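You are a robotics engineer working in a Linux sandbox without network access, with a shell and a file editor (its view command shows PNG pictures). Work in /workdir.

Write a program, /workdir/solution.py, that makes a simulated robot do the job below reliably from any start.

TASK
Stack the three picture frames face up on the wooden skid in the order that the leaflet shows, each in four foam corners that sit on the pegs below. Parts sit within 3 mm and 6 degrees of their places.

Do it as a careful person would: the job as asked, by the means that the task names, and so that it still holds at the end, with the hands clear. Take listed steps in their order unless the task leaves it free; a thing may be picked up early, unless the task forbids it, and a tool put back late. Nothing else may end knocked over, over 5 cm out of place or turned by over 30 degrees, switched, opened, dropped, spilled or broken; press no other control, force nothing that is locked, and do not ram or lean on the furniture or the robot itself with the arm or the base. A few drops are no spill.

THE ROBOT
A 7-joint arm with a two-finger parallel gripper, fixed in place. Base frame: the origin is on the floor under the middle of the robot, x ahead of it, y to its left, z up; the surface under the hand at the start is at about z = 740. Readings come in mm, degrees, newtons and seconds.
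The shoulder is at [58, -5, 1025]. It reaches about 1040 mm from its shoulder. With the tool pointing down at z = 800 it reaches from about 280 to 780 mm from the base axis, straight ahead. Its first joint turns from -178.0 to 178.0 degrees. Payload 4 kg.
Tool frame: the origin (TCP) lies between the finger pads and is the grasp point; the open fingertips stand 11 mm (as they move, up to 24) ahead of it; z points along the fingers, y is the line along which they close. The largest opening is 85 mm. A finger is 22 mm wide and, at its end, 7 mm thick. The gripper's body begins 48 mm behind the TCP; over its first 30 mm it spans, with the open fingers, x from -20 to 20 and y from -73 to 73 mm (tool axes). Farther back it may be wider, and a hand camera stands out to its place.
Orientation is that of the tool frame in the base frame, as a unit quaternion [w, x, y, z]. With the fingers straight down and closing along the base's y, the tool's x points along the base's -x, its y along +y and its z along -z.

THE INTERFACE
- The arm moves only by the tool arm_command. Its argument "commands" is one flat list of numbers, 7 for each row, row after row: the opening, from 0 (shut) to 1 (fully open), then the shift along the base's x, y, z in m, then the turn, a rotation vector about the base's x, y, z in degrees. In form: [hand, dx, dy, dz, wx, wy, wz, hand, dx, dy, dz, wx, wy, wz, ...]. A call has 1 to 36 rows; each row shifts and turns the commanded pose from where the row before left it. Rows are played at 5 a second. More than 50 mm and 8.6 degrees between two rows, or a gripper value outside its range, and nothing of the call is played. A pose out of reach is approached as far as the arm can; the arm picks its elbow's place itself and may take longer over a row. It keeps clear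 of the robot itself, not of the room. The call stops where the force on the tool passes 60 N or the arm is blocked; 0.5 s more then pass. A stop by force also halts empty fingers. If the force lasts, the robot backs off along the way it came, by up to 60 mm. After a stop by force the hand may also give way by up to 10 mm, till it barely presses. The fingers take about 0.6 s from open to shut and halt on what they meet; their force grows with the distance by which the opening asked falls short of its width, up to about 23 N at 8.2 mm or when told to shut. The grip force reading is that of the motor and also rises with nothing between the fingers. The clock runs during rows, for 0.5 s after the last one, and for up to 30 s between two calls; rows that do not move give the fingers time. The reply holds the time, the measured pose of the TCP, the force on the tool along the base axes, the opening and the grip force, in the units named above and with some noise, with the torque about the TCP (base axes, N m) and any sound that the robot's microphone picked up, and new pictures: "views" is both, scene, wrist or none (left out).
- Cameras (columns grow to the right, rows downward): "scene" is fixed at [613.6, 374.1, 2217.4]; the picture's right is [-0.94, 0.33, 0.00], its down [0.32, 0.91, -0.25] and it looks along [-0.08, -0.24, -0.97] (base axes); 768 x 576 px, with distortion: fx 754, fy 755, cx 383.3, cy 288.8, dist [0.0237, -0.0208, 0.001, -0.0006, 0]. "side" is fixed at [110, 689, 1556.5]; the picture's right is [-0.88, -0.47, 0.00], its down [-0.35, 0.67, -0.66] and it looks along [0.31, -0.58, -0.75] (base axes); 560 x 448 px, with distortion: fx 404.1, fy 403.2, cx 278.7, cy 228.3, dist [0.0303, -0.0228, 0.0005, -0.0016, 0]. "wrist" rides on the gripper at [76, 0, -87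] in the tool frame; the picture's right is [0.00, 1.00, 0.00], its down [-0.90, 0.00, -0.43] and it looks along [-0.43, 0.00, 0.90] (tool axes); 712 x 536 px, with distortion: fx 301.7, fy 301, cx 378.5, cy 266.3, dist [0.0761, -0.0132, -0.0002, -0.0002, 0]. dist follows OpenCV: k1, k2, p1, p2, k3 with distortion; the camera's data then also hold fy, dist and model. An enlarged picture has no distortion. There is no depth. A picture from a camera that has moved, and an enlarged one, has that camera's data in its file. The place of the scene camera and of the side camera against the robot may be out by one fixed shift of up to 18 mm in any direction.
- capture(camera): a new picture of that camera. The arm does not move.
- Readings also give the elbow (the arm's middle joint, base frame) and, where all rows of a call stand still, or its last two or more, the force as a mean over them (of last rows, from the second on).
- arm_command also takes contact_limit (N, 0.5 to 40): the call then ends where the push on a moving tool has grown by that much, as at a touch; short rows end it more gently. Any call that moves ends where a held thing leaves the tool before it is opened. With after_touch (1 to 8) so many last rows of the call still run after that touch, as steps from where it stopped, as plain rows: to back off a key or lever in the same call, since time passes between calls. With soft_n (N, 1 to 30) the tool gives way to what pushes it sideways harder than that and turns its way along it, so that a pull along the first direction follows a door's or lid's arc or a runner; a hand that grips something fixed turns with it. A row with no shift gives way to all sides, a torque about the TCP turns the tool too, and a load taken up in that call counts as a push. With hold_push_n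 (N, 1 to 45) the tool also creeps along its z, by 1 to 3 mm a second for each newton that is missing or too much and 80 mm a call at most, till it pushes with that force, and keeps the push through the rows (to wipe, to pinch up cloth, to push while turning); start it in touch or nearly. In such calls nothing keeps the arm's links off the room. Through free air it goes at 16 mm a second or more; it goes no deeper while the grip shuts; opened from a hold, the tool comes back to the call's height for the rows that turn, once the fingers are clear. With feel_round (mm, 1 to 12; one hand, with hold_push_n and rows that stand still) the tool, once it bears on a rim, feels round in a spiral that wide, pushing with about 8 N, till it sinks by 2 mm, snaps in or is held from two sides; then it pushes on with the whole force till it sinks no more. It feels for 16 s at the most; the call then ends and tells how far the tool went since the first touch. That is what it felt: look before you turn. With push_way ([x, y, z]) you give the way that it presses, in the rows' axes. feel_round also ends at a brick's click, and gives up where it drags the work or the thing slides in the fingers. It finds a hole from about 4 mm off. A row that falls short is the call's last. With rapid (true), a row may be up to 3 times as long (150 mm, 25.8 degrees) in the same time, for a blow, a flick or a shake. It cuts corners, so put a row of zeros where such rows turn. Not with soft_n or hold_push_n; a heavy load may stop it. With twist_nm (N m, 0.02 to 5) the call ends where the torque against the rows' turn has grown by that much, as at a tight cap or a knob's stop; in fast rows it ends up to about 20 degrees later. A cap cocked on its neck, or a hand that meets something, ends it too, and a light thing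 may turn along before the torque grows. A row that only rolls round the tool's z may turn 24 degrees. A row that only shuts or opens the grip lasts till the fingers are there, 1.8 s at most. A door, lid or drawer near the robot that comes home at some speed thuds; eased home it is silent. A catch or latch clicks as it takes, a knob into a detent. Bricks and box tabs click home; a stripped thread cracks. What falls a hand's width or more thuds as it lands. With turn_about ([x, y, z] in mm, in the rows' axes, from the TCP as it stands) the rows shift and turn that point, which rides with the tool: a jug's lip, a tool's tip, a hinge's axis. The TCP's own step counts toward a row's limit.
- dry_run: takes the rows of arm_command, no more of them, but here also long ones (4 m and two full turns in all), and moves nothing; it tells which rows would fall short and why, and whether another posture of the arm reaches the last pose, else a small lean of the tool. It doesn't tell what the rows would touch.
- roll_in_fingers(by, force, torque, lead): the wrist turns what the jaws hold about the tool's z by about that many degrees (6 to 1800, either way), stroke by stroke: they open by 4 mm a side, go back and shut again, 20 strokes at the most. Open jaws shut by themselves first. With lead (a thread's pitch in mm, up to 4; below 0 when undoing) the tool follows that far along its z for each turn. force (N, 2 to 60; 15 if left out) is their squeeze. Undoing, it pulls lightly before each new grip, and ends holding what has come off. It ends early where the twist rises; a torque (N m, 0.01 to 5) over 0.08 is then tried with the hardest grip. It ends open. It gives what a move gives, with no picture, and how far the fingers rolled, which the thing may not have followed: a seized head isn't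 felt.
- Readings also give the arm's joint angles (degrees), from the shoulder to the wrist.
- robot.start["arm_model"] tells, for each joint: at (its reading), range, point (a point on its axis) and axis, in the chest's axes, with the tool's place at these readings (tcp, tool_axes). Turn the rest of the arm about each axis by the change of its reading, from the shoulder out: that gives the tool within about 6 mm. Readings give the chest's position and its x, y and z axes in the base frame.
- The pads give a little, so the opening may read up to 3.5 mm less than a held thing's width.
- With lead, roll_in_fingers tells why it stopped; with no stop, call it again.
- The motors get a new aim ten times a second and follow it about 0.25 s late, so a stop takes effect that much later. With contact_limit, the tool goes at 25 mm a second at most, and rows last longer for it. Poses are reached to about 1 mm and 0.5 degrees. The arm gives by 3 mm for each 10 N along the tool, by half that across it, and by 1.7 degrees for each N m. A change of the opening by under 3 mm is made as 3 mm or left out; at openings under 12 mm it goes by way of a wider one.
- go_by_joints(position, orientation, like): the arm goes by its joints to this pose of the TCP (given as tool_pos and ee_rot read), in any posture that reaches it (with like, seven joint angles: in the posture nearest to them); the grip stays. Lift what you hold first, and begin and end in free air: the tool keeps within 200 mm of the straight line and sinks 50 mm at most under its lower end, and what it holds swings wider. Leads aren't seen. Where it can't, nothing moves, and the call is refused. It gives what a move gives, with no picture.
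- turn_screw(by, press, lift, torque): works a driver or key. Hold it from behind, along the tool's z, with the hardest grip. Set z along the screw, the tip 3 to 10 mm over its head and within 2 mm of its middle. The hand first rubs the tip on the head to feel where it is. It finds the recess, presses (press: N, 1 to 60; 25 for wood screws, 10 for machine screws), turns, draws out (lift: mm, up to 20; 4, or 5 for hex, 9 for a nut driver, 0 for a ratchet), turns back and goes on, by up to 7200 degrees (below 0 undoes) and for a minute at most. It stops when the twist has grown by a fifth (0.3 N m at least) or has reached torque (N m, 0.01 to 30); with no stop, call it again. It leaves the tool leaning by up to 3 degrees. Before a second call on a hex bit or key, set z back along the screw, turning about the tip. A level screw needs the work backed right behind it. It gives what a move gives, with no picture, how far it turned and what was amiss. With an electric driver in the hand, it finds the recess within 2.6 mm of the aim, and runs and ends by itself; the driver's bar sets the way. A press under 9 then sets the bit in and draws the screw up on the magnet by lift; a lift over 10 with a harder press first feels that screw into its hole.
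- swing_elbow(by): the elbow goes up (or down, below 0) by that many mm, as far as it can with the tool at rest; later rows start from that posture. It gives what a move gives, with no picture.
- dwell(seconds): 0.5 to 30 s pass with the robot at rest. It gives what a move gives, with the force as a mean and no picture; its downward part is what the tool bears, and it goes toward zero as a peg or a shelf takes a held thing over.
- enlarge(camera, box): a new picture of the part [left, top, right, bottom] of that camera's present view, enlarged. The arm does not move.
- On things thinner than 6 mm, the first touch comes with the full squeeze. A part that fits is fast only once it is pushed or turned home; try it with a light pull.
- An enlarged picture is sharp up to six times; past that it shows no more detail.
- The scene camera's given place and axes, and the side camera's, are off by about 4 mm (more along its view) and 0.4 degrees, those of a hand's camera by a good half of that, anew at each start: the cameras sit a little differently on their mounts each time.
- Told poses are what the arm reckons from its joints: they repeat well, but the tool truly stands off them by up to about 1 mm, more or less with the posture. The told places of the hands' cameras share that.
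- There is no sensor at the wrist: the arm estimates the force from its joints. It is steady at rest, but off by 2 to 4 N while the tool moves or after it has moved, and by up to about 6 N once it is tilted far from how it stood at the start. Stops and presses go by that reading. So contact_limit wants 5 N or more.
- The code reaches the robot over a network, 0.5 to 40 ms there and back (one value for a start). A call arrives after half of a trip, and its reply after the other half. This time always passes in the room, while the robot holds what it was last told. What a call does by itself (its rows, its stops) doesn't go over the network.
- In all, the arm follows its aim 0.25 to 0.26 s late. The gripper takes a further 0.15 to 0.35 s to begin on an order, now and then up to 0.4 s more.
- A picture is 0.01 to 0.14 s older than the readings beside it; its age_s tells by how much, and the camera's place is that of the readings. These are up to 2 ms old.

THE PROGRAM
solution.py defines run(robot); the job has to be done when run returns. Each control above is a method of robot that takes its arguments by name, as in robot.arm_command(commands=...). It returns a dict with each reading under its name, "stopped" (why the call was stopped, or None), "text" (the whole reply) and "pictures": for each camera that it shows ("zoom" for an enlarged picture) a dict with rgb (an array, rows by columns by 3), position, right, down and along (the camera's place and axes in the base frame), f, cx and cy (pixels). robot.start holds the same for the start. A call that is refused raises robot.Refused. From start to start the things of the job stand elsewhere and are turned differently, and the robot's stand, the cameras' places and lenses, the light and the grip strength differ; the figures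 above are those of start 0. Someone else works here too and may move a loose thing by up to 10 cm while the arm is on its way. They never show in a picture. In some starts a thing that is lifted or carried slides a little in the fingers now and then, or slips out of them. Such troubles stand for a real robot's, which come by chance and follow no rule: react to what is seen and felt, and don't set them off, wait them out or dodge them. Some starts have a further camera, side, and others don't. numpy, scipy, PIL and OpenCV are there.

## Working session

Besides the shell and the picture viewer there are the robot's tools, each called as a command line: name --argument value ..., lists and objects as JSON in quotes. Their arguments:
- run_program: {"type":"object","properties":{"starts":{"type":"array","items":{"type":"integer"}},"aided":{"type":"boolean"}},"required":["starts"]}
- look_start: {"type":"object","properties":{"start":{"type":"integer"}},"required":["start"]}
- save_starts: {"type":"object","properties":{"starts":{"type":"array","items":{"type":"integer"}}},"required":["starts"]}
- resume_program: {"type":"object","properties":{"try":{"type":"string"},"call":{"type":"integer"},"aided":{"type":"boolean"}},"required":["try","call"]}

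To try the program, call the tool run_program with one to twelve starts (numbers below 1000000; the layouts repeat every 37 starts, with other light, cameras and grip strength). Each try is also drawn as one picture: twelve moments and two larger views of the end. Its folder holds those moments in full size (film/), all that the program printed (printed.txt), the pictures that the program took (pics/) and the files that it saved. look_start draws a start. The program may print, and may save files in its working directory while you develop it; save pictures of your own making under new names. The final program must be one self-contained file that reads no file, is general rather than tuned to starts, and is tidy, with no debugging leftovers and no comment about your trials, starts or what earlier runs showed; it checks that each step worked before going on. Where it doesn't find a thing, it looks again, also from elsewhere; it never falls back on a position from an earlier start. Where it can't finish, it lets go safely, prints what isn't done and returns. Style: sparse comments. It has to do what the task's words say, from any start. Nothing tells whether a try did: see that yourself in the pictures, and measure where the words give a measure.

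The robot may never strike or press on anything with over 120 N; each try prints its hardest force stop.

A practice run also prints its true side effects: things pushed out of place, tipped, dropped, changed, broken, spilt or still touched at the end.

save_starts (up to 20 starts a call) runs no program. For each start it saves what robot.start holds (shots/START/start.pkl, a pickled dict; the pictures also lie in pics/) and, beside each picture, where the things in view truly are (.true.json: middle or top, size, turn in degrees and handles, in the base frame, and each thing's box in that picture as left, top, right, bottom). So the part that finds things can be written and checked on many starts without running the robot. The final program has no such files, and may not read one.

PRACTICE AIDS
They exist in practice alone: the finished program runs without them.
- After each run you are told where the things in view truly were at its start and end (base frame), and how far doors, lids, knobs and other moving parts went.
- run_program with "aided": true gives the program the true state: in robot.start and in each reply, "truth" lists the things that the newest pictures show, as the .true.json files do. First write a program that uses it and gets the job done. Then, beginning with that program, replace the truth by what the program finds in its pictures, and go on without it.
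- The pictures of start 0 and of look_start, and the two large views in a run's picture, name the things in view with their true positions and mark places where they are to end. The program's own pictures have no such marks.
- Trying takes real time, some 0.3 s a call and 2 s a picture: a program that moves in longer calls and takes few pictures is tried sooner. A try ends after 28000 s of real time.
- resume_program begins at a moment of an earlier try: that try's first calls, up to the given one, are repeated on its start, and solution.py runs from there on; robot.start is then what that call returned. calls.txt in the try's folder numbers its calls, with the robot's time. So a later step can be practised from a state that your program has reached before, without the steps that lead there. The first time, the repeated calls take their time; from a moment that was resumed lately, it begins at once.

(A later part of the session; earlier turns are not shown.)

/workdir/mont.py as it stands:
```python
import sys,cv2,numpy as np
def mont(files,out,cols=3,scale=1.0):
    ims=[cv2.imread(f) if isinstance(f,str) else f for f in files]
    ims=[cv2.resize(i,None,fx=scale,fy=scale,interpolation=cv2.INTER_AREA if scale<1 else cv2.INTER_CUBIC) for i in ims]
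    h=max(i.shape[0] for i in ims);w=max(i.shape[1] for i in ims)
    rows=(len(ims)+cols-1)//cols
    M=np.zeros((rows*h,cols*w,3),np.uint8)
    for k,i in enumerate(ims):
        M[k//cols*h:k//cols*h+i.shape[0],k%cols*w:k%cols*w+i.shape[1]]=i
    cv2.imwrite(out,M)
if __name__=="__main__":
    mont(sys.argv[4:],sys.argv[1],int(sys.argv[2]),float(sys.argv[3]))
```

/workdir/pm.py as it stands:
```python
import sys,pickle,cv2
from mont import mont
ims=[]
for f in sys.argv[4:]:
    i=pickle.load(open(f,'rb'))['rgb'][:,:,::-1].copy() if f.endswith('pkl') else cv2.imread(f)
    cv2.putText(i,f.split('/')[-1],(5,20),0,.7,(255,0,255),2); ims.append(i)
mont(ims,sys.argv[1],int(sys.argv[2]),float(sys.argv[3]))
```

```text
truly, at the end (base frame, mm): wooden skid middle [340.0, 358.0, 757.0], turned -48.0 degrees; foam stacking corner middle [540.0, 343.0, 765.0], turned 37.0 degrees; foam stacking corner middle [196.0, 273.0, 759.0], turned 56.0 degrees; foam stacking corner middle [495.0, 256.0, 765.0], turned -61.0 degrees; foam stacking corner middle [782.0, 313.0, 759.0], turned -140.0 degrees; black picture frame middle [105.0, 438.0, 754.0], turned 138.0 degrees; foam stacking corner middle [401.0, 112.0, 765.0], turned -102.0 degrees; foam stacking corner middle [508.0, 161.0, 765.0], turned -43.0 degrees; foam stacking corner middle [564.0, 218.0, 765.0], turned -46.0 degrees; foam stacking corner middle [444.0, 460.0, 759.0], turned -35.0 degrees; red picture frame middle [182.0, 701.0, 754.0], turned -39.0 degrees; foam stacking corner middle [682.0, 70.0, 759.0], turned -6.0 degrees; foam stacking corner middle [605.0, 292.0, 765.0], turned 161.0 degrees; foam stacking corner middle [597.0, 10.0, 759.0], turned 82.0 degrees; foam stacking corner middle [494.0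, 50.0, 765.0], turned 41.0 degrees; gold picture frame middle [13.0, 612.0, 754.0], turned -38.0 degrees
[  60.5  455.5 1080. ] 1.2 [60.2, 455.4, 1080.2] [0.001, 0.0, 1.0, 0.001] F [0.5, 0.4, 0.4] [0.24, 0.29, 0.7] op 85.2 0.1 [90.2, 19.7, 0.5, 75.9, -0.1, 84.3, 90.3] None {}
gj[ 539.   38. 1070.][ -3.  25.   0.  72. -12.  86. 101.] 6.0 [538.9, 38.3, 1070.0] [-0.078, 0.658, 0.746, 0.07] F [1.0, 0.6, 0.2] None op 85.2 0.1 [-3.1, 24.6, 0.1, 71.8, -11.8, 85.9, 101.4] None {}
gj[ 482.  230. 1070.][ 21.  25.   0.  72. -12.  86. 101.] 7.8 [481.4, 230.2, 1070.5] [-0.09, 0.489, 0.866, 0.053] F [1.1, -1.3, -0.2] None op 85.2 0.0 [19.7, 24.5, -2.0, 71.9, -11.1, 85.6, 100.7] None {}
gj[ 352.  382. 1070.][ 45.  25.   0.  72. -12.  86. 101.] 9.7 [351.2, 382.1, 1070.6] [-0.097, 0.3, 0.948, 0.033] F [0.9, -0.6, -0.9] None op 85.2 0.0 [44.2, 24.4, -1.3, 72.0, -11.2, 85.5, 100.5] None {}
gj[ 171.  467. 1070.][ 69.  25.   0.  72. -12.  86. 101.] 11.6 [171.0, 467.9, 1069.9] [-0.104, 0.094, 0.99, 0.01] F [0.0, -1.1, 0.1] None op 85.2 0.1 [69.5, 24.6, 0.8, 71.7, -12.1, 85.9, 101.5] None {}
gj[ -28.  472. 1070.][ 93.  25.   0.  72. -12.  86. 101.] 13.3 [-29.0, 472.2, 1070.1] [-0.105, -0.113, 0.988, -0.012] F [1.4, -0.9, -0.8] None op 85.2 0.1 [90.3, 24.8, -4.2, 71.6, -10.2, 85.6, 99.8] None {}
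clock: 13.3
tool_pos: [-29.0, 472.2, 1070.1]
ee_rot: [-0.105, -0.113, 0.988, -0.012]
contact_force: [1.4, -0.9, -0.8]
wrist_torque: [0.32, 0.03, -0.09]
opening: 85.2
grip_force: 0.1
joint angles: [90.3, 24.8, -4.2, 71.6, -10.2, 85.6, 99.8]
elbow: [65.1, 176.0, 1407.0]
chest position: [-0.1, 0.1, 1024.8]
chest axes: [[1.0, 0.0001, 0.0], [-0.0001, 1.0, 0.0], [0.0, 0.0, 1.0]]
gj[ 356.  378. 1080.][  52.   -1.    0.  140.  180.   23. -180.] 27.9 [354.6, 378.4, 1080.4] [-0.234, 0.758, 0.369, 0.484] F [4.2, -1.8, -2.6] None op 85.2 0.1 [74.9, -2.2, 21.9, 140.2, 176.3, 23.3, -176.3] None {}

start 6: the program ran to its end; ended at 12 s after 13 calls; force stops 0; side effects: none; picture: runs/004_start6/film.png
truly, at the start (base frame, mm): wooden skid middle [387.0, 338.0, 757.0], turned -45.0 degrees; foam stacking corner middle [516.0, -31.0, 764.0], turned -99.0 degrees; foam stacking corner middle [620.0, 279.0, 765.0], turned -50.0 degrees; foam stacking corner middle [504.0, 428.0, 759.0], turned 137.0 degrees; foam stacking corner middle [582.0, 367.0, 762.0], turned -148.0 degrees; black picture frame middle [143.0, 475.0, 754.0], turned 120.0 degrees; foam stacking corner middle [276.0, 223.0, 759.0], turned 71.0 degrees; foam stacking corner middle [543.0, 126.0, 765.0], turned -43.0 degrees; foam stacking corner middle [585.0, 187.0, 765.0], turned 120.0 degrees; foam stacking corner middle [744.0, -10.0, 759.0], turned -146.0 degrees; red picture frame middle [223.0, 666.0, 754.0], turned -70.0 degrees; foam stacking corner middle [800.0, 104.0, 759.0], turned -76.0 degrees; foam stacking corner middle [577.0, 55.0, 765.0], turned 106.0 degrees; foam stacking corner middle [684.0, 61.0, 762.0], turned -76.0 degrees; foam stacking corner middle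 [690.0, 242.0, 765.0], turned -79.0 degrees; gold picture frame middle [-5.0, 571.0, 752.0], turned -133.0 degrees
truly, at the end (base frame, mm): wooden skid middle [387.0, 338.0, 757.0], turned -45.0 degrees; foam stacking corner middle [516.0, -31.0, 764.0], turned -99.0 degrees; foam stacking corner middle [620.0, 279.0, 765.0], turned -50.0 degrees; foam stacking corner middle [504.0, 428.0, 759.0], turned 137.0 degrees; foam stacking corner middle [582.0, 367.0, 762.0], turned -148.0 degrees; black picture frame middle [143.0, 475.0, 754.0], turned 120.0 degrees; foam stacking corner middle [276.0, 223.0, 759.0], turned 71.0 degrees; foam stacking corner middle [543.0, 126.0, 765.0], turned -43.0 degrees; foam stacking corner middle [585.0, 187.0, 765.0], turned 120.0 degrees; foam stacking corner middle [744.0, -10.0, 759.0], turned -146.0 degrees; red picture frame middle [223.0, 666.0, 754.0], turned -70.0 degrees; foam stacking corner middle [800.0, 104.0, 759.0], turned -76.0 degrees; foam stacking corner middle [577.0, 55.0, 765.0], turned 106.0 degrees; foam stacking corner middle [684.0, 61.0, 762.0], turned -76.0 degrees; foam stacking corner middle [690.0, 242.0, 765.0], turned -79.0 degrees; gold picture frame middle [-5.0, 571.0, 752.0], turned -133.0 degrees
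[ 448.2  101.1 1080. ] 1.1 [447.9, 101.2, 1080.1] [-0.001, 0.0, 1.0, 0.0] F [1.9, 1.3, -0.1] [1.2, 1.4, 0.28] op 85.3 0.0 [-29.1, 23.5, -65.1, 84.6, 21.3, 85.4, 144.1] None {}
gj[ 540.  -12. 1070.][ -9.  25.   0.  72. -12.  86. 101.] 4.7 [540.2, -12.4, 1070.0] [-0.076, 0.699, 0.708, 0.072] F [-0.8, 0.9, 0.0] None op 85.3 0.0 [-9.9, 24.7, -1.0, 71.6, -11.4, 86.0, 100.6] None {}
gj[ 504.  184. 1070.][ 15.  25.   0.  72. -12.  86. 101.] 6.6 [504.1, 184.6, 1070.1] [-0.088, 0.537, 0.837, 0.054] F [2.3, 0.5, -0.5] None op 85.3 0.1 [13.8, 24.8, -1.8, 71.5, -11.0, 85.9, 100.1] None {}
gj[ 390.  349. 1070.][ 39.  25.   0.  72. -12.  86. 101.] 8.5 [389.8, 349.3, 1069.9] [-0.099, 0.349, 0.931, 0.035] F [0.9, -0.8, 0.8] None op 85.3 0.0 [39.2, 24.6, 0.5, 71.7, -12.0, 86.1, 101.2] None {}
gj[ 220.  453. 1070.][ 63.  25.   0.  72. -12.  86. 101.] 10.3 [219.6, 453.2, 1070.5] [-0.102, 0.146, 0.984, 0.013] F [0.7, 0.4, -0.4] None op 85.3 0.1 [63.9, 24.7, 1.4, 71.5, -12.2, 86.3, 101.6] None {}
gj[  22.  479. 1070.][ 87.  25.   0.  72. -12.  86. 101.] 12.1 [21.4, 478.5, 1070.6] [-0.103, -0.061, 0.993, -0.005] F [2.0, 1.6, -0.2] None op 85.3 0.1 [84.8, 24.6, -3.4, 71.8, -10.4, 85.6, 100.1] None {}
clock: 12.1
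tool_pos: [21.4, 478.5, 1070.6]
ee_rot: [-0.103, -0.061, 0.993, -0.005]
contact_force: [2.0, 1.6, -0.2]
wrist_torque: [-0.32, 0.24, 0.12]
opening: 85.3
grip_force: 0.1
joint angles: [84.8, 24.6, -3.4, 71.8, -10.4, 85.6, 100.1]
elbow: [81.0, 173.0, 1407.9]
chest position: [-0.0, 0.1, 1024.7]
chest axes: [[1.0, 0.0001, 0.0], [-0.0001, 1.0, 0.0], [0.0, 0.0, 1.0]]
REFUSED [ 393.75127667  344.97838384 1080.        ] [  45.94766331   -1.31225919    0.          139.63186519 -180.
   23.319606    180.        ] it found no way there; nothing moved

start 7: the program ran to its end; ended at 28 s after 13 calls; force stops 0; side effects: none; picture: runs/004_start7/film.png
truly, at the start (base frame, mm): wooden skid middle [348.0, 442.0, 757.0], turned -54.0 degrees; foam stacking corner middle [297.0, 273.0, 759.0], turned 112.0 degrees; foam stacking corner middle [619.0, 32.0, 759.0], turned -112.0 degrees; foam stacking corner middle [482.0, 315.0, 765.0], turned 73.0 degrees; foam stacking corner middle [534.0, 378.0, 765.0], turned -15.0 degrees; black picture frame middle [151.0, 540.0, 754.0], turned 45.0 degrees; foam stacking corner middle [406.0, 126.0, 759.0], turned 137.0 degrees; foam stacking corner middle [508.0, 232.0, 765.0], turned -43.0 degrees; foam stacking corner middle [564.0, 288.0, 765.0], turned -46.0 degrees; foam stacking corner middle [840.0, 330.0, 759.0], turned 80.0 degrees; red picture frame middle [218.0, 716.0, 754.0], turned -45.0 degrees; foam stacking corner middle [537.0, 108.0, 765.0], turned 133.0 degrees; foam stacking corner middle [603.0, 148.0, 764.0], turned 84.0 degrees; foam stacking corner middle [786.0, 198.0, 759.0], turned -23.0 degrees; foam stacking corner middle [683.0, 315.0, 765.0], turned 94.0 degrees; gold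 picture frame middle [4.0, 659.0, 754.0], turned 89.0 degrees
truly, at the end (base frame, mm): wooden skid middle [348.0, 442.0, 757.0], turned -54.0 degrees; foam stacking corner middle [297.0, 273.0, 759.0], turned 112.0 degrees; foam stacking corner middle [619.0, 32.0, 759.0], turned -112.0 degrees; foam stacking corner middle [482.0, 315.0, 765.0], turned 73.0 degrees; foam stacking corner middle [534.0, 378.0, 765.0], turned -15.0 degrees; black picture frame middle [151.0, 540.0, 754.0], turned 45.0 degrees; foam stacking corner middle [406.0, 126.0, 759.0], turned 137.0 degrees; foam stacking corner middle [508.0, 232.0, 765.0], turned -43.0 degrees; foam stacking corner middle [564.0, 288.0, 765.0], turned -46.0 degrees; foam stacking corner middle [840.0, 330.0, 759.0], turned 80.0 degrees; red picture frame middle [218.0, 716.0, 754.0], turned -45.0 degrees; foam stacking corner middle [537.0, 108.0, 765.0], turned 133.0 degrees; foam stacking corner middle [603.0, 148.0, 764.0], turned 84.0 degrees; foam stacking corner middle [786.0, 198.0, 759.0], turned -23.0 degrees; foam stacking corner middle [683.0, 315.0, 765.0], turned 94.0 degrees; gold picture frame middle [4.0, 659.0, 754.0], turned 89.0 degrees
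[ 460.1    4.4 1080. ] 1.1 [459.9, 4.3, 1079.8] [0.001, 0.001, 1.0, 0.0] F [1.0, -0.8, -1.2] [0.89, -0.77, -1.08] op 85.3 0.1 [-48.0, 40.1, -93.7, 84.8, 40.4, 96.3, 138.5] None {}
gj[ 534.   80. 1070.][  2.  25.   0.  72. -12.  86. 101.] 5.9 [533.4, 79.4, 1070.3] [-0.079, 0.625, 0.774, 0.065] F [-0.6, -0.1, 0.1] None op 85.3 0.0 [0.8, 24.5, -1.7, 71.8, -11.0, 85.7, 100.7] None {}
gj[ 460.  265. 1070.][ 26.  25.   0.  72. -12.  86. 101.] 7.8 [460.6, 265.7, 1069.9] [-0.092, 0.452, 0.886, 0.047] F [0.0, -0.6, 0.0] None op 85.3 0.1 [26.6, 24.5, 1.1, 71.8, -12.1, 85.9, 101.5] None {}
gj[ 318.  405. 1070.][ 50.  25.   0.  72. -12.  86. 101.] 9.6 [317.7, 405.2, 1069.6] [-0.1, 0.259, 0.96, 0.025] F [1.5, 0.0, 0.1] None op 85.3 0.0 [48.2, 24.7, -2.9, 71.6, -10.4, 85.8, 100.0] None {}
gj[ 131.  475. 1070.][ 74.  25.   0.  72. -12.  86. 101.] 11.4 [130.9, 475.1, 1070.0] [-0.103, 0.053, 0.993, 0.006] F [1.7, 0.6, 0.6] None op 85.3 0.0 [74.1, 24.5, 0.3, 71.8, -11.8, 85.8, 101.1] None {}
gj[ -69.  463. 1070.][ 98.  25.   0.  72. -12.  86. 101.] 13.2 [-69.1, 463.0, 1069.9] [-0.101, -0.153, 0.983, -0.018] F [1.1, 0.8, 1.0] None op 85.3 0.1 [95.6, 24.8, -3.9, 71.5, -10.0, 85.7, 99.5] None {}
clock: 13.2
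tool_pos: [-69.1, 463.0, 1069.9]
ee_rot: [-0.101, -0.153, 0.983, -0.018]
contact_force: [1.1, 0.8, 1.0]
wrist_torque: [-0.04, 0.08, -0.11]
opening: 85.3
grip_force: 0.1
joint angles: [95.6, 24.8, -3.9, 71.5, -10.0, 85.7, 99.5]
elbow: [48.0, 175.8, 1407.1]
chest position: [-0.0, -0.1, 1024.8]
chest axes: [[1.0, 0.0001, 0.0], [-0.0001, 1.0, 0.0], [0.0, 0.0, 1.0]]
gj[ 322.  402. 1080.][  57.   -1.    0.  140.  180.   23. -180.] 27.7 [320.7, 402.4, 1080.5] [-0.254, 0.742, 0.402, 0.473] F [-1.3, 0.9, 0.2] None op 85.3 0.1 [76.2, -2.0, 18.4, 140.2, 176.5, 23.3, -176.5] None {}

start 8: the program ran to its end; ended at 18 s after 13 calls; force stops 0; side effects: none; picture: runs/004_start8/film.png
truly, at the start (base frame, mm): wooden skid middle [420.0, 396.0, 757.0], turned -45.0 degrees; foam stacking corner middle [306.0, 272.0, 759.0], turned 78.0 degrees; foam stacking corner middle [488.0, 170.0, 765.0], turned -114.0 degrees; foam stacking corner middle [556.0, 285.0, 765.0], turned 2.0 degrees; foam stacking corner middle [651.0, 330.0, 765.0], turned -24.0 degrees; black picture frame middle [218.0, 478.0, 754.0], turned 43.0 degrees; foam stacking corner middle [414.0, 129.0, 763.0], turned -37.0 degrees; foam stacking corner middle [578.0, 161.0, 765.0], turned -43.0 degrees; foam stacking corner middle [603.0, 224.0, 765.0], turned 135.0 degrees; foam stacking corner middle [705.0, 183.0, 765.0], turned -88.0 degrees; red picture frame middle [291.0, 651.0, 754.0], turned -47.0 degrees; foam stacking corner middle [763.0, -10.0, 759.0], turned -60.0 degrees; foam stacking corner middle [610.0, 46.0, 765.0], turned -20.0 degrees; foam stacking corner middle [794.0, 95.0, 759.0], turned 151.0 degrees; foam stacking corner middle [856.0, 272.0, 759.0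], turned 40.0 degrees; gold picture frame middle [62.0, 603.0, 754.0], turned -10.0 degrees
truly, at the end (base frame, mm): wooden skid middle [420.0, 396.0, 757.0], turned -45.0 degrees; foam stacking corner middle [306.0, 272.0, 759.0], turned 78.0 degrees; foam stacking corner middle [488.0, 170.0, 765.0], turned -114.0 degrees; foam stacking corner middle [556.0, 285.0, 765.0], turned 2.0 degrees; foam stacking corner middle [651.0, 330.0, 765.0], turned -24.0 degrees; black picture frame middle [218.0, 478.0, 754.0], turned 43.0 degrees; foam stacking corner middle [414.0, 129.0, 763.0], turned -37.0 degrees; foam stacking corner middle [578.0, 161.0, 765.0], turned -43.0 degrees; foam stacking corner middle [603.0, 224.0, 765.0], turned 135.0 degrees; foam stacking corner middle [705.0, 183.0, 765.0], turned -88.0 degrees; red picture frame middle [291.0, 651.0, 754.0], turned -47.0 degrees; foam stacking corner middle [763.0, -10.0, 759.0], turned -60.0 degrees; foam stacking corner middle [610.0, 46.0, 765.0], turned -20.0 degrees; foam stacking corner middle [794.0, 95.0, 759.0], turned 151.0 degrees; foam stacking corner middle [856.0, 272.0, 759.0], turned 40.0 degrees; gold picture frame middle [62.0, 603.0, 754.0], turned -10.0 degrees
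[ 312.7  292.2 1080. ] 1.3 [312.2, 292.0, 1079.9] [0.0, -0.001, 1.0, 0.0] F [-0.2, -0.3, -1.6] [-0.23, -0.28, -1.2] op 85.2 0.2 [43.5, 10.6, -6.8, 88.5, 1.3, 80.9, 129.7] None {}
gj[ 540.    3. 1070.][ -7.  25.   0.  72. -12.  86. 101.] 4.5 [540.6, 2.7, 1069.6] [-0.075, 0.687, 0.72, 0.071] F [-0.4, 0.6, 0.0] None op 85.2 0.0 [-6.6, 24.5, 1.2, 71.9, -12.2, 85.9, 101.5] None {}
gj[ 498.  198. 1070.][ 17.  25.   0.  72. -12.  86. 101.] 6.4 [497.9, 198.2, 1070.8] [-0.087, 0.523, 0.846, 0.054] F [0.0, -0.8, 0.3] None op 85.2 0.3 [15.5, 24.6, -2.0, 71.6, -10.8, 85.8, 100.2] None {}
gj[ 379.  359. 1070.][ 41.  25.   0.  72. -12.  86. 101.] 8.3 [378.6, 358.7, 1070.2] [-0.097, 0.335, 0.937, 0.037] F [0.1, 0.4, -1.0] None op 85.2 0.0 [40.6, 24.3, 0.0, 72.2, -11.8, 85.5, 101.1] None {}
gj[ 206.  458. 1070.][ 65.  25.   0.  72. -12.  86. 101.] 10.1 [205.5, 457.9, 1069.9] [-0.104, 0.132, 0.986, 0.016] F [0.1, 0.8, -0.9] None op 85.2 0.1 [64.7, 24.5, 0.1, 72.0, -12.0, 85.7, 101.3] None {}
gj[   7.  477. 1070.][ 89.  25.   0.  72. -12.  86. 101.] 12.0 [6.5, 477.9, 1069.9] [-0.104, -0.076, 0.992, -0.009] F [1.3, -0.1, -1.4] None op 85.2 0.1 [86.9, 24.8, -2.9, 71.5, -10.7, 85.8, 100.1] None {}
clock: 12.0
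tool_pos: [6.5, 477.9, 1069.9]
ee_rot: [-0.104, -0.076, 0.992, -0.009]
contact_force: [1.3, -0.1, -1.4]
wrist_torque: [0.22, 0.21, 0.11]
opening: 85.2
grip_force: 0.1
joint angles: [86.9, 24.8, -2.9, 71.5, -10.7, 85.8, 100.1]
elbow: [75.1, 175.0, 1407.0]
chest position: [-0.1, 0.2, 1024.7]
chest axes: [[1.0, 0.0001, 0.0], [-0.0001, 1.0, 0.0], [0.0, 0.0, 1.0]]
gj[ 383.  355. 1080.][  48.   -1.    0.  140. -180.   23. -180.] 18.3 [382.9, 355.1, 1079.5] [-0.218, 0.771, 0.342, 0.492] F [-1.0, 0.9, -1.4] None op 85.2 0.2 [55.4, -1.4, 8.1, 140.0, 1.0, -23.7, -0.5] None {}

start 9: the program ran to its end; ended at 28 s after 13 calls; force stops 0; side effects: none; picture: runs/004_start9/film.png
truly, at the start (base frame, mm): wooden skid middle [373.0, 338.0, 757.0], turned -40.0 degrees; foam stacking corner middle [316.0, 160.0, 759.0], turned 94.0 degrees; foam stacking corner middle [655.0, 255.0, 765.0], turned 69.0 degrees; foam stacking corner middle [236.0, 258.0, 759.0], turned 116.0 degrees; foam stacking corner middle [570.0, 345.0, 763.0], turned -107.0 degrees; black picture frame middle [162.0, 433.0, 754.0], turned 131.0 degrees; foam stacking corner middle [488.0, 44.0, 765.0], turned -42.0 degrees; foam stacking corner middle [543.0, 126.0, 765.0], turned -43.0 degrees; foam stacking corner middle [600.0, 182.0, 765.0], turned -46.0 degrees; foam stacking corner middle [666.0, 106.0, 765.0], turned 9.0 degrees; red picture frame middle [235.0, 599.0, 754.0], turned -49.0 degrees; foam stacking corner middle [557.0, -23.0, 765.0], turned -93.0 degrees; foam stacking corner middle [528.0, 234.0, 765.0], turned -168.0 degrees; foam stacking corner middle [818.0, 255.0, 759.0], turned -115.0 degrees; foam stacking corner middle [463.0, 170.0, 765.0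], turned -114.0 degrees; gold picture frame middle [54.0, 545.0, 754.0], turned 41.0 degrees
truly, at the end (base frame, mm): wooden skid middle [373.0, 338.0, 757.0], turned -40.0 degrees; foam stacking corner middle [316.0, 160.0, 759.0], turned 94.0 degrees; foam stacking corner middle [655.0, 255.0, 765.0], turned 69.0 degrees; foam stacking corner middle [236.0, 258.0, 759.0], turned 116.0 degrees; foam stacking corner middle [570.0, 345.0, 763.0], turned -107.0 degrees; black picture frame middle [162.0, 433.0, 754.0], turned 131.0 degrees; foam stacking corner middle [488.0, 44.0, 765.0], turned -42.0 degrees; foam stacking corner middle [543.0, 126.0, 765.0], turned -43.0 degrees; foam stacking corner middle [600.0, 182.0, 765.0], turned -46.0 degrees; foam stacking corner middle [666.0, 106.0, 765.0], turned 9.0 degrees; red picture frame middle [235.0, 599.0, 754.0], turned -49.0 degrees; foam stacking corner middle [557.0, -23.0, 765.0], turned -93.0 degrees; foam stacking corner middle [528.0, 234.0, 765.0], turned -168.0 degrees; foam stacking corner middle [818.0, 255.0, 759.0], turned -115.0 degrees; foam stacking corner middle [463.0, 170.0, 765.0], turned -114.0 degrees; gold picture frame middle [54.0, 545.0, 754.0], turned 41.0 degrees
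[ 171.1  427.1 1080. ] 1.2 [170.7, 426.9, 1080.4] [0.0, 0.0, 1.0, 0.0] F [0.6, 0.2, -0.6] [0.48, 0.25, -0.58] op 85.1 0.0 [75.9, 17.8, 0.9, 78.7, -0.3, 83.5, 105.0] None {}
gj[ 540.   -2. 1070.][ -8.  25.   0.  72. -12.  86. 101.] 5.6 [540.6, -1.8, 1070.1] [-0.076, 0.688, 0.718, 0.073] F [0.5, -1.3, -0.3] None op 85.1 0.1 [-6.3, 24.6, 2.7, 71.8, -13.0, 86.2, 102.3] None {}
gj[ 500.  194. 1070.][ 16.  25.   0.  72. -12.  86. 101.] 7.5 [499.2, 194.2, 1069.4] [-0.089, 0.526, 0.844, 0.055] F [2.0, 0.4, 0.1] None op 85.1 0.1 [14.8, 24.7, -2.2, 71.7, -10.9, 85.8, 100.4] None {}
gj[ 383.  356. 1070.][ 40.  25.   0.  72. -12.  86. 101.] 9.5 [382.2, 356.0, 1069.9] [-0.097, 0.34, 0.935, 0.033] F [1.4, 0.7, 0.2] None op 85.1 0.0 [40.1, 24.6, -0.1, 71.7, -11.6, 86.0, 100.8] None {}
gj[ 210.  456. 1070.][ 64.  25.   0.  72. -12.  86. 101.] 11.3 [209.4, 456.5, 1070.1] [-0.105, 0.137, 0.985, 0.013] F [2.5, 0.6, -0.9] None op 85.1 0.2 [64.2, 24.7, 0.3, 71.6, -12.0, 86.2, 101.3] None {}
gj[  11.  478. 1070.][ 88.  25.   0.  72. -12.  86. 101.] 13.0 [11.1, 477.7, 1069.7] [-0.105, -0.071, 0.992, -0.008] F [0.1, 1.2, 0.1] None op 85.1 0.0 [85.8, 24.7, -3.6, 71.7, -10.4, 85.7, 100.0] None {}
clock: 13.0
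tool_pos: [11.1, 477.7, 1069.7]
ee_rot: [-0.105, -0.071, 0.992, -0.008]
contact_force: [0.1, 1.2, 0.1]
wrist_torque: [-0.18, 0.08, 0.01]
opening: 85.1
grip_force: 0.0
joint angles: [85.8, 24.7, -3.6, 71.7, -10.4, 85.7, 100.0]
elbow: [78.1, 175.0, 1407.0]
chest position: [0.0, -0.1, 1024.7]
chest axes: [[1.0, 0.0001, 0.0], [-0.0001, 1.0, 0.0], [0.0, 0.0, 1.0]]
gj[ 386.  352. 1080.][  47.   -1.    0.  140.  180.   23. -180.] 27.6 [384.6, 352.7, 1080.2] [-0.213, 0.772, 0.338, 0.494] F [0.9, -1.9, -1.3] None op 85.1 0.1 [72.3, -2.2, 24.0, 140.4, 176.0, 23.6, -175.8] None {}

start 10: the program ran to its end; ended at 13 s after 13 calls; force stops 0; side effects: none; picture: runs/004_start10/film.png
truly, at the start (base frame, mm): wooden skid middle [373.0, 414.0, 757.0], turned -39.0 degrees; foam stacking corner middle [725.0, 167.0, 762.0], turned -50.0 degrees; foam stacking corner middle [365.0, 124.0, 764.0], turned -3.0 degrees; foam stacking corner middle [233.0, 330.0, 759.0], turned -158.0 degrees; foam stacking corner middle [565.0, 327.0, 765.0], turned -41.0 degrees; black picture frame middle [141.0, 482.0, 754.0], turned 48.0 degrees; foam stacking corner middle [318.0, 224.0, 759.0], turned 136.0 degrees; foam stacking corner middle [514.0, 156.0, 765.0], turned -41.0 degrees; foam stacking corner middle [538.0, 238.0, 765.0], turned 42.0 degrees; foam stacking corner middle [624.0, 273.0, 765.0], turned 46.0 degrees; red picture frame middle [135.0, 733.0, 754.0], turned -26.0 degrees; foam stacking corner middle [521.0, -8.0, 765.0], turned -78.0 degrees; foam stacking corner middle [449.0, 61.0, 765.0], turned -78.0 degrees; foam stacking corner middle [638.0, 141.0, 765.0], turned 143.0 degrees; foam stacking corner middle [682.0, 218.0,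 765.0], turned 139.0 degrees; gold picture frame middle [27.0, 585.0, 754.0], turned 48.0 degrees
truly, at the end (base frame, mm): wooden skid middle [373.0, 414.0, 757.0], turned -39.0 degrees; foam stacking corner middle [725.0, 167.0, 762.0], turned -50.0 degrees; foam stacking corner middle [365.0, 124.0, 764.0], turned -3.0 degrees; foam stacking corner middle [233.0, 330.0, 759.0], turned -158.0 degrees; foam stacking corner middle [565.0, 327.0, 765.0], turned -41.0 degrees; black picture frame middle [141.0, 482.0, 754.0], turned 48.0 degrees; foam stacking corner middle [318.0, 224.0, 759.0], turned 136.0 degrees; foam stacking corner middle [514.0, 156.0, 765.0], turned -41.0 degrees; foam stacking corner middle [538.0, 238.0, 765.0], turned 42.0 degrees; foam stacking corner middle [624.0, 273.0, 765.0], turned 46.0 degrees; red picture frame middle [135.0, 733.0, 754.0], turned -26.0 degrees; foam stacking corner middle [521.0, -8.0, 765.0], turned -78.0 degrees; foam stacking corner middle [449.0, 61.0, 765.0], turned -78.0 degrees; foam stacking corner middle [638.0, 141.0, 765.0], turned 143.0 degrees; foam stacking corner middle [682.0, 218.0, 765.0], turned 139.0 degrees; gold picture frame middle [27.0, 585.0, 754.0], turned 48.0 degrees
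[ 155.3  433.3 1080. ] 1.2 [154.9, 433.2, 1080.3] [0.0, 0.001, 1.0, 0.0] F [-1.2, -0.4, -0.3] [-1.22, -0.58, 0.07] op 85.2 0.1 [73.9, 18.3, -5.2, 78.1, 1.7, 83.7, 100.9] None {}
gj[ 538.   46. 1070.][ -2.  25.   0.  72. -12.  86. 101.] 5.3 [538.3, 46.0, 1070.1] [-0.078, 0.653, 0.75, 0.069] F [0.6, -0.4, -1.3] None op 85.2 0.1 [-1.8, 24.5, 0.7, 71.8, -12.2, 85.9, 101.4] None {}
gj[ 478.  237. 1070.][ 22.  25.   0.  72. -12.  86. 101.] 7.0 [478.0, 237.0, 1069.8] [-0.089, 0.484, 0.869, 0.049] F [0.2, 1.2, 0.2] None op 85.2 0.0 [20.8, 24.7, -1.9, 71.7, -10.8, 85.8, 100.1] None {}
gj[ 346.  386. 1070.][ 46.  25.   0.  72. -12.  86. 101.] 8.9 [345.1, 386.8, 1070.2] [-0.102, 0.292, 0.951, 0.028] F [-0.4, 1.8, 1.2] None op 85.2 0.0 [46.1, 24.8, 0.4, 71.4, -12.0, 86.3, 101.1] None {}
gj[ 164.  469. 1070.][ 70.  25.   0.  72. -12.  86. 101.] 10.9 [163.5, 469.2, 1070.1] [-0.103, 0.087, 0.991, 0.007] F [0.3, 1.1, -0.2] None op 85.2 0.1 [70.0, 24.7, 0.1, 71.6, -11.7, 86.1, 101.1] None {}
gj[ -36.  471. 1070.][ 94.  25.   0.  72. -12.  86. 101.] 12.8 [-35.9, 470.6, 1070.0] [-0.104, -0.12, 0.987, -0.013] F [0.7, 2.8, 0.0] None op 85.2 0.0 [91.4, 24.7, -3.8, 71.7, -10.3, 85.6, 100.0] None {}
clock: 12.8
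tool_pos: [-35.9, 470.6, 1070.0]
ee_rot: [-0.104, -0.12, 0.987, -0.013]
contact_force: [0.7, 2.8, 0.0]
wrist_torque: [-0.59, -0.16, 0.13]
opening: 85.2
grip_force: 0.0
joint angles: [91.4, 24.7, -3.8, 71.7, -10.3, 85.6, 100.0]
elbow: [60.9, 174.9, 1407.0]
chest position: [0.1, 0.1, 1024.8]
chest axes: [[1.0, 0.0001, 0.0], [-0.0001, 1.0, 0.0], [0.0, 0.0, 1.0]]
REFUSED [ 349.47761943  382.88733049 1080.        ] [  52.90931046   -1.31225919    0.          139.63186519 -180.
   23.319606    180.        ] it found no way there; nothing moved

start 11: the program ran to its end; ended at 36 s after 13 calls; force stops 0; side effects: none; picture: runs/004_start11/film.png
truly, at the start (base frame, mm): wooden skid middle [467.0, 172.0, 757.0], turned -92.0 degrees; foam stacking corner middle [326.0, 90.0, 759.0], turned -79.0 degrees; foam stacking corner middle [315.0, 181.0, 759.0], turned 50.0 degrees; foam stacking corner middle [768.0, -244.0, 759.0], turned 107.0 degrees; foam stacking corner middle [608.0, 94.0, 759.0], turned 159.0 degrees; black picture frame middle [375.0, 410.0, 754.0], turned -4.0 degrees; foam stacking corner middle [373.0, -305.0, 759.0], turned 87.0 degrees; foam stacking corner middle [421.0, -128.0, 765.0], turned 44.0 degrees; foam stacking corner middle [503.0, -95.0, 765.0], turned -91.0 degrees; foam stacking corner middle [607.0, -28.0, 765.0], turned -145.0 degrees; red picture frame middle [575.0, 526.0, 754.0], turned 156.0 degrees; foam stacking corner middle [339.0, -143.0, 765.0], turned -83.0 degrees; foam stacking corner middle [457.0, -251.0, 759.0], turned 151.0 degrees; foam stacking corner middle [284.0, -44.0, 762.0], turned 88.0 degrees; foam stacking corner middle [556.0, -168.0, 765.0], turned -134.0 degrees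; gold picture frame middle [348.0, 598.0, 754.0], turned 164.0 degrees
truly, at the end (base frame, mm): wooden skid middle [467.0, 172.0, 757.0], turned -92.0 degrees; foam stacking corner middle [326.0, 90.0, 759.0], turned -79.0 degrees; foam stacking corner middle [315.0, 181.0, 759.0], turned 50.0 degrees; foam stacking corner middle [768.0, -244.0, 759.0], turned 107.0 degrees; foam stacking corner middle [608.0, 94.0, 759.0], turned 159.0 degrees; black picture frame middle [375.0, 410.0, 754.0], turned -4.0 degrees; foam stacking corner middle [373.0, -305.0, 759.0], turned 87.0 degrees; foam stacking corner middle [421.0, -128.0, 765.0], turned 44.0 degrees; foam stacking corner middle [503.0, -95.0, 765.0], turned -91.0 degrees; foam stacking corner middle [607.0, -28.0, 765.0], turned -145.0 degrees; red picture frame middle [575.0, 526.0, 754.0], turned 156.0 degrees; foam stacking corner middle [339.0, -143.0, 765.0], turned -83.0 degrees; foam stacking corner middle [457.0, -251.0, 759.0], turned 151.0 degrees; foam stacking corner middle [284.0, -44.0, 762.0], turned 88.0 degrees; foam stacking corner middle [556.0, -168.0, 765.0], turned -134.0 degrees; gold picture frame middle [348.0, 598.0, 754.0], turned 164.0 degrees
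[ 457.  -294.7 1080. ] 1.1 [456.9, -294.8, 1080.7] [0.0, -0.002, 1.0, -0.001] F [1.7, -1.0, -1.5] [1.44, -0.83, -0.71] op 85.2 0.1 [-22.3, 26.0, 24.8, 68.0, -10.6, 88.1, -134.6] None {}
gj[ 497. -199. 1070.][-32.  25.   0.  72. -12.  86. 101.] 13.7 [497.3, -198.5, 1069.9] [-0.059, 0.826, 0.554, 0.085] F [1.3, -0.7, 0.0] None op 85.2 0.1 [-32.6, 24.6, -0.9, 71.7, -11.3, 85.9, 100.5] None {}
gj[ 540.   -4. 1070.][ -8.  25.   0.  72. -12.  86. 101.] 15.4 [540.2, -3.7, 1070.5] [-0.076, 0.692, 0.714, 0.072] F [1.4, -0.4, -1.8] None op 85.2 0.1 [-8.7, 24.6, -0.8, 71.6, -11.5, 86.0, 100.8] None {}
gj[ 500.  192. 1070.][ 16.  25.   0.  72. -12.  86. 101.] 17.4 [500.7, 191.8, 1069.9] [-0.089, 0.528, 0.843, 0.053] F [1.5, 0.1, 0.4] None op 85.2 0.0 [14.5, 24.8, -2.3, 71.5, -10.8, 85.9, 100.3] None {}
gj[ 384.  354. 1070.][ 40.  25.   0.  72. -12.  86. 101.] 19.2 [384.5, 354.4, 1070.3] [-0.096, 0.34, 0.935, 0.038] F [0.8, -1.0, -2.1] None op 85.2 0.0 [39.8, 24.4, -0.1, 72.0, -11.7, 85.6, 101.3] None {}
gj[ 212.  456. 1070.][ 64.  25.   0.  72. -12.  86. 101.] 21.0 [212.0, 456.2, 1070.0] [-0.101, 0.139, 0.985, 0.013] F [1.7, -0.5, -0.1] None op 85.2 0.0 [64.4, 24.7, 0.6, 71.5, -11.8, 86.1, 101.1] None {}
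clock: 21.0
tool_pos: [212.0, 456.2, 1070.0]
ee_rot: [-0.101, 0.139, 0.985, 0.013]
contact_force: [1.7, -0.5, -0.1]
wrist_torque: [0.12, 0.21, 0.08]
opening: 85.2
grip_force: 0.0
joint angles: [64.4, 24.7, 0.6, 71.5, -11.8, 86.1, 101.1]
elbow: [141.1, 156.1, 1407.2]
chest position: [0.1, -0.1, 1024.8]
chest axes: [[1.0, 0.0001, 0.0], [-0.0001, 1.0, 0.0], [0.0, 0.0, 1.0]]
gj[ 502.  187. 1080.][  23.   -1.    0.  140.  180.   23. -180.] 35.6 [501.7, 188.3, 1080.4] [-0.106, 0.826, 0.164, 0.528] F [1.9, 0.5, -0.7] None op 85.2 0.0 [55.6, -2.5, 31.2, 140.5, 174.3, 23.8, -174.5] None {}
```

```bash
cd /workdir; grep -v truth runs/004_start0/printed.txt | sed -n 18,52p | cut -c1-75; grep truth runs/004_start0/printed.txt | cut -c1-500; mkdir -p data; for s in 0 1 2 3 4 5 6 7 8 9 10 11; do mkdir -p data/$s; cp runs/004_start$s/*.pkl data/$s/; done; python3 pm.py v/a.png 3 .7 data/{3,0}/*.pkl
```

```text
gj[ 540.   20. 1080.][   2.   -1.    0.  140.  180.   23. -180.] 36.3 [539.
gj[500.  50. 900.][  6.  27.   0. 100.  -0.  53.  34.] 47.5 [500.2, 50.2, 9
zero 48.2 [500.1, 50.1, 900.1] [0.003, 0.94, 0.34, 0.0] F [-0.1, -0.4, -1.2
zero 48.9 [500.1, 50.1, 900.2] [0.003, 0.94, 0.34, 0.0] F [0.0, -0.3, -1.2]
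zero 49.6 [500.1, 50.0, 900.1] [0.003, 0.94, 0.34, 0.0] F [-0.1, -0.4, -1.2
[0.2, 0, 0] 50.3 [500.1, 50.0, 900.1] [0.003, 0.94, 0.34, 0.0] F [-0.1, -0.
[0.2, 0, 0] 51.0 [500.1, 50.0, 900.1] [0.003, 0.94, 0.34, 0.0] F [-0.1, -0.
[0.2, 0, 0] 51.7 [500.1, 50.0, 900.1] [0.003, 0.94, 0.34, 0.0] F [-0.1, -0.
[0.2, 0, 0] 52.4 [500.1, 50.0, 900.1] [0.003, 0.94, 0.34, 0.0] F [0.0, -0.5
[0.2, 0, 0] 53.1 [501.2, 49.6, 900.1] [0.003, 0.94, 0.34, 0.0] F [0.2, 0.0,
[0.2, 0, 0] 53.9 [501.1, 49.6, 900.0] [0.003, 0.94, 0.34, 0.0] F [0.3, 0.0,
[0.2, 0, 0] 54.6 [501.2, 49.6, 900.0] [0.003, 0.94, 0.34, 0.0] F [0.2, 0.0,
[0.2, 0, 0] 55.3 [501.2, 49.6, 900.0] [0.003, 0.94, 0.34, 0.0] F [0.2, 0.0,
[0.2, 0, 0] 56.0 [501.1, 49.6, 900.0] [0.003, 0.94, 0.34, 0.0] F [0.2, 0.0,
[0.2, 0, 0] 56.7 [502.5, 50.5, 900.4] [0.003, 0.94, 0.34, 0.0] F [0.3, -0.1
[0, 0.2, 0] 57.4 [502.3, 50.4, 900.3] [0.003, 0.94, 0.34, 0.0] F [0.3, -0.1
[0, 0.2, 0] 58.1 [502.3, 50.4, 900.3] [0.003, 0.94, 0.34, 0.0] F [0.3, -0.1
[0, 0.2, 0] 58.8 [502.3, 50.4, 900.3] [0.003, 0.94, 0.34, 0.0] F [0.3, 0.0,
[0, 0.2, 0] 59.5 [502.3, 50.4, 900.3] [0.003, 0.94, 0.34, 0.0] F [0.3, -0.1
[0, 0.2, 0] 60.2 [502.3, 50.4, 900.3] [0.003, 0.94, 0.34, 0.0] F [0.3, 0.0,
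[0, 0.2, 0] 60.9 [501.5, 51.8, 900.2] [0.003, 0.94, 0.34, 0.0] F [0.3, 0.0,
[0, 0.2, 0] 61.6 [501.6, 51.7, 900.3] [0.003, 0.94, 0.34, 0.0] F [0.4, 0.0,
[0, 0.2, 0] 62.3 [501.6, 51.7, 900.2] [0.003, 0.94, 0.34, 0.0] F [0.4, 0.0,
[0, 0.2, 0] 63.0 [501.6, 51.7, 900.2] [0.003, 0.94, 0.34, 0.0] F [0.4, 0.0,
[0, 0.2, 0] 63.7 [501.6, 51.7, 900.3] [0.003, 0.94, 0.34, 0.0] F [0.4, 0.0,
[0, 0, 0.2] 64.4 [501.6, 51.7, 900.3] [0.003, 0.94, 0.34, 0.0] F [0.4, 0.0,
[0, 0, 0.2] 65.2 [501.6, 51.7, 900.3] [0.003, 0.94, 0.34, 0.0] F [0.3, 0.1,
[0, 0, 0.2] 65.8 [501.6, 51.7, 900.2] [0.003, 0.94, 0.34, 0.0] F [0.4, 0.1,
[0, 0, 0.2] 66.6 [501.6, 51.7, 900.2] [0.003, 0.94, 0.34, 0.0] F [0.4, 0.0,
[0, 0, 0.2] 67.3 [502.0, 51.7, 901.2] [0.003, 0.94, 0.34, 0.0] F [0.3, -0.3
[0, 0, 0.2] 68.0 [501.9, 51.7, 901.2] [0.003, 0.94, 0.34, 0.0] F [0.4, -0.3
[0, 0, 0.2] 68.7 [501.9, 51.7, 901.1] [0.003, 0.94, 0.34, 0.0] F [0.4, -0.3
[0, 0, 0.2] 69.4 [501.9, 51.7, 901.2] [0.003, 0.94, 0.34, 0.0] F [0.3, -0.2
[0, 0, 0.2] 70.1 [501.9, 51.7, 901.2] [0.003, 0.94, 0.34, 0.0] F [0.3, -0.2
[0, 0, 0.2] 70.8 [501.9, 51.7, 902.5] [0.003, 0.94, 0.34, 0.0] F [-0.2, -0.
{'stopped': None, 'text': 'would fall short: row 2 (row 2: joint 4 at its end (1 is at the shoulder); short by 131.0 mm and 0.0 degrees; no clear posture reaches the last pose from here)', 'would fall short': 'row 2 (row 2: joint 4 at its end (1 is at the shoulder); short by 131.0 mm and 0.0 degrees; no clear posture reaches the last pose from here)', 'truth': [{'name': 'wooden skid', 'centre': [469.0, 17.0, 757.0], 'size': [210.0, 170.0, 34.0], 'yaw': -92.0, 'tilt': 0, 'foot_top_z': [740.0, 774
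{'stopped': None, 'text': 'every row is in reach', 'every row is in reach': '', 'truth': [{'name': 'wooden skid', 'centre': [469.0, 17.0, 757.0], 'size': [210.0, 170.0, 34.0], 'yaw': -92.0, 'tilt': 0, 'foot_top_z': [740.0, 774.0]}, {'name': 'foam stacking corner', 'centre': [330.0, 92.0, 759.0], 'size': [48.0, 48.0, 38.0], 'yaw': 53.0, 'tilt': 0, 'foot_top_z': [740.0, 778.0]}, {'name': 'foam stacking corner', 'centre': [492.0, -493.0, 759.0], 'size': [48.0, 48.0, 38.0], 'yaw': 101.0, 'tilt': 0, 
```

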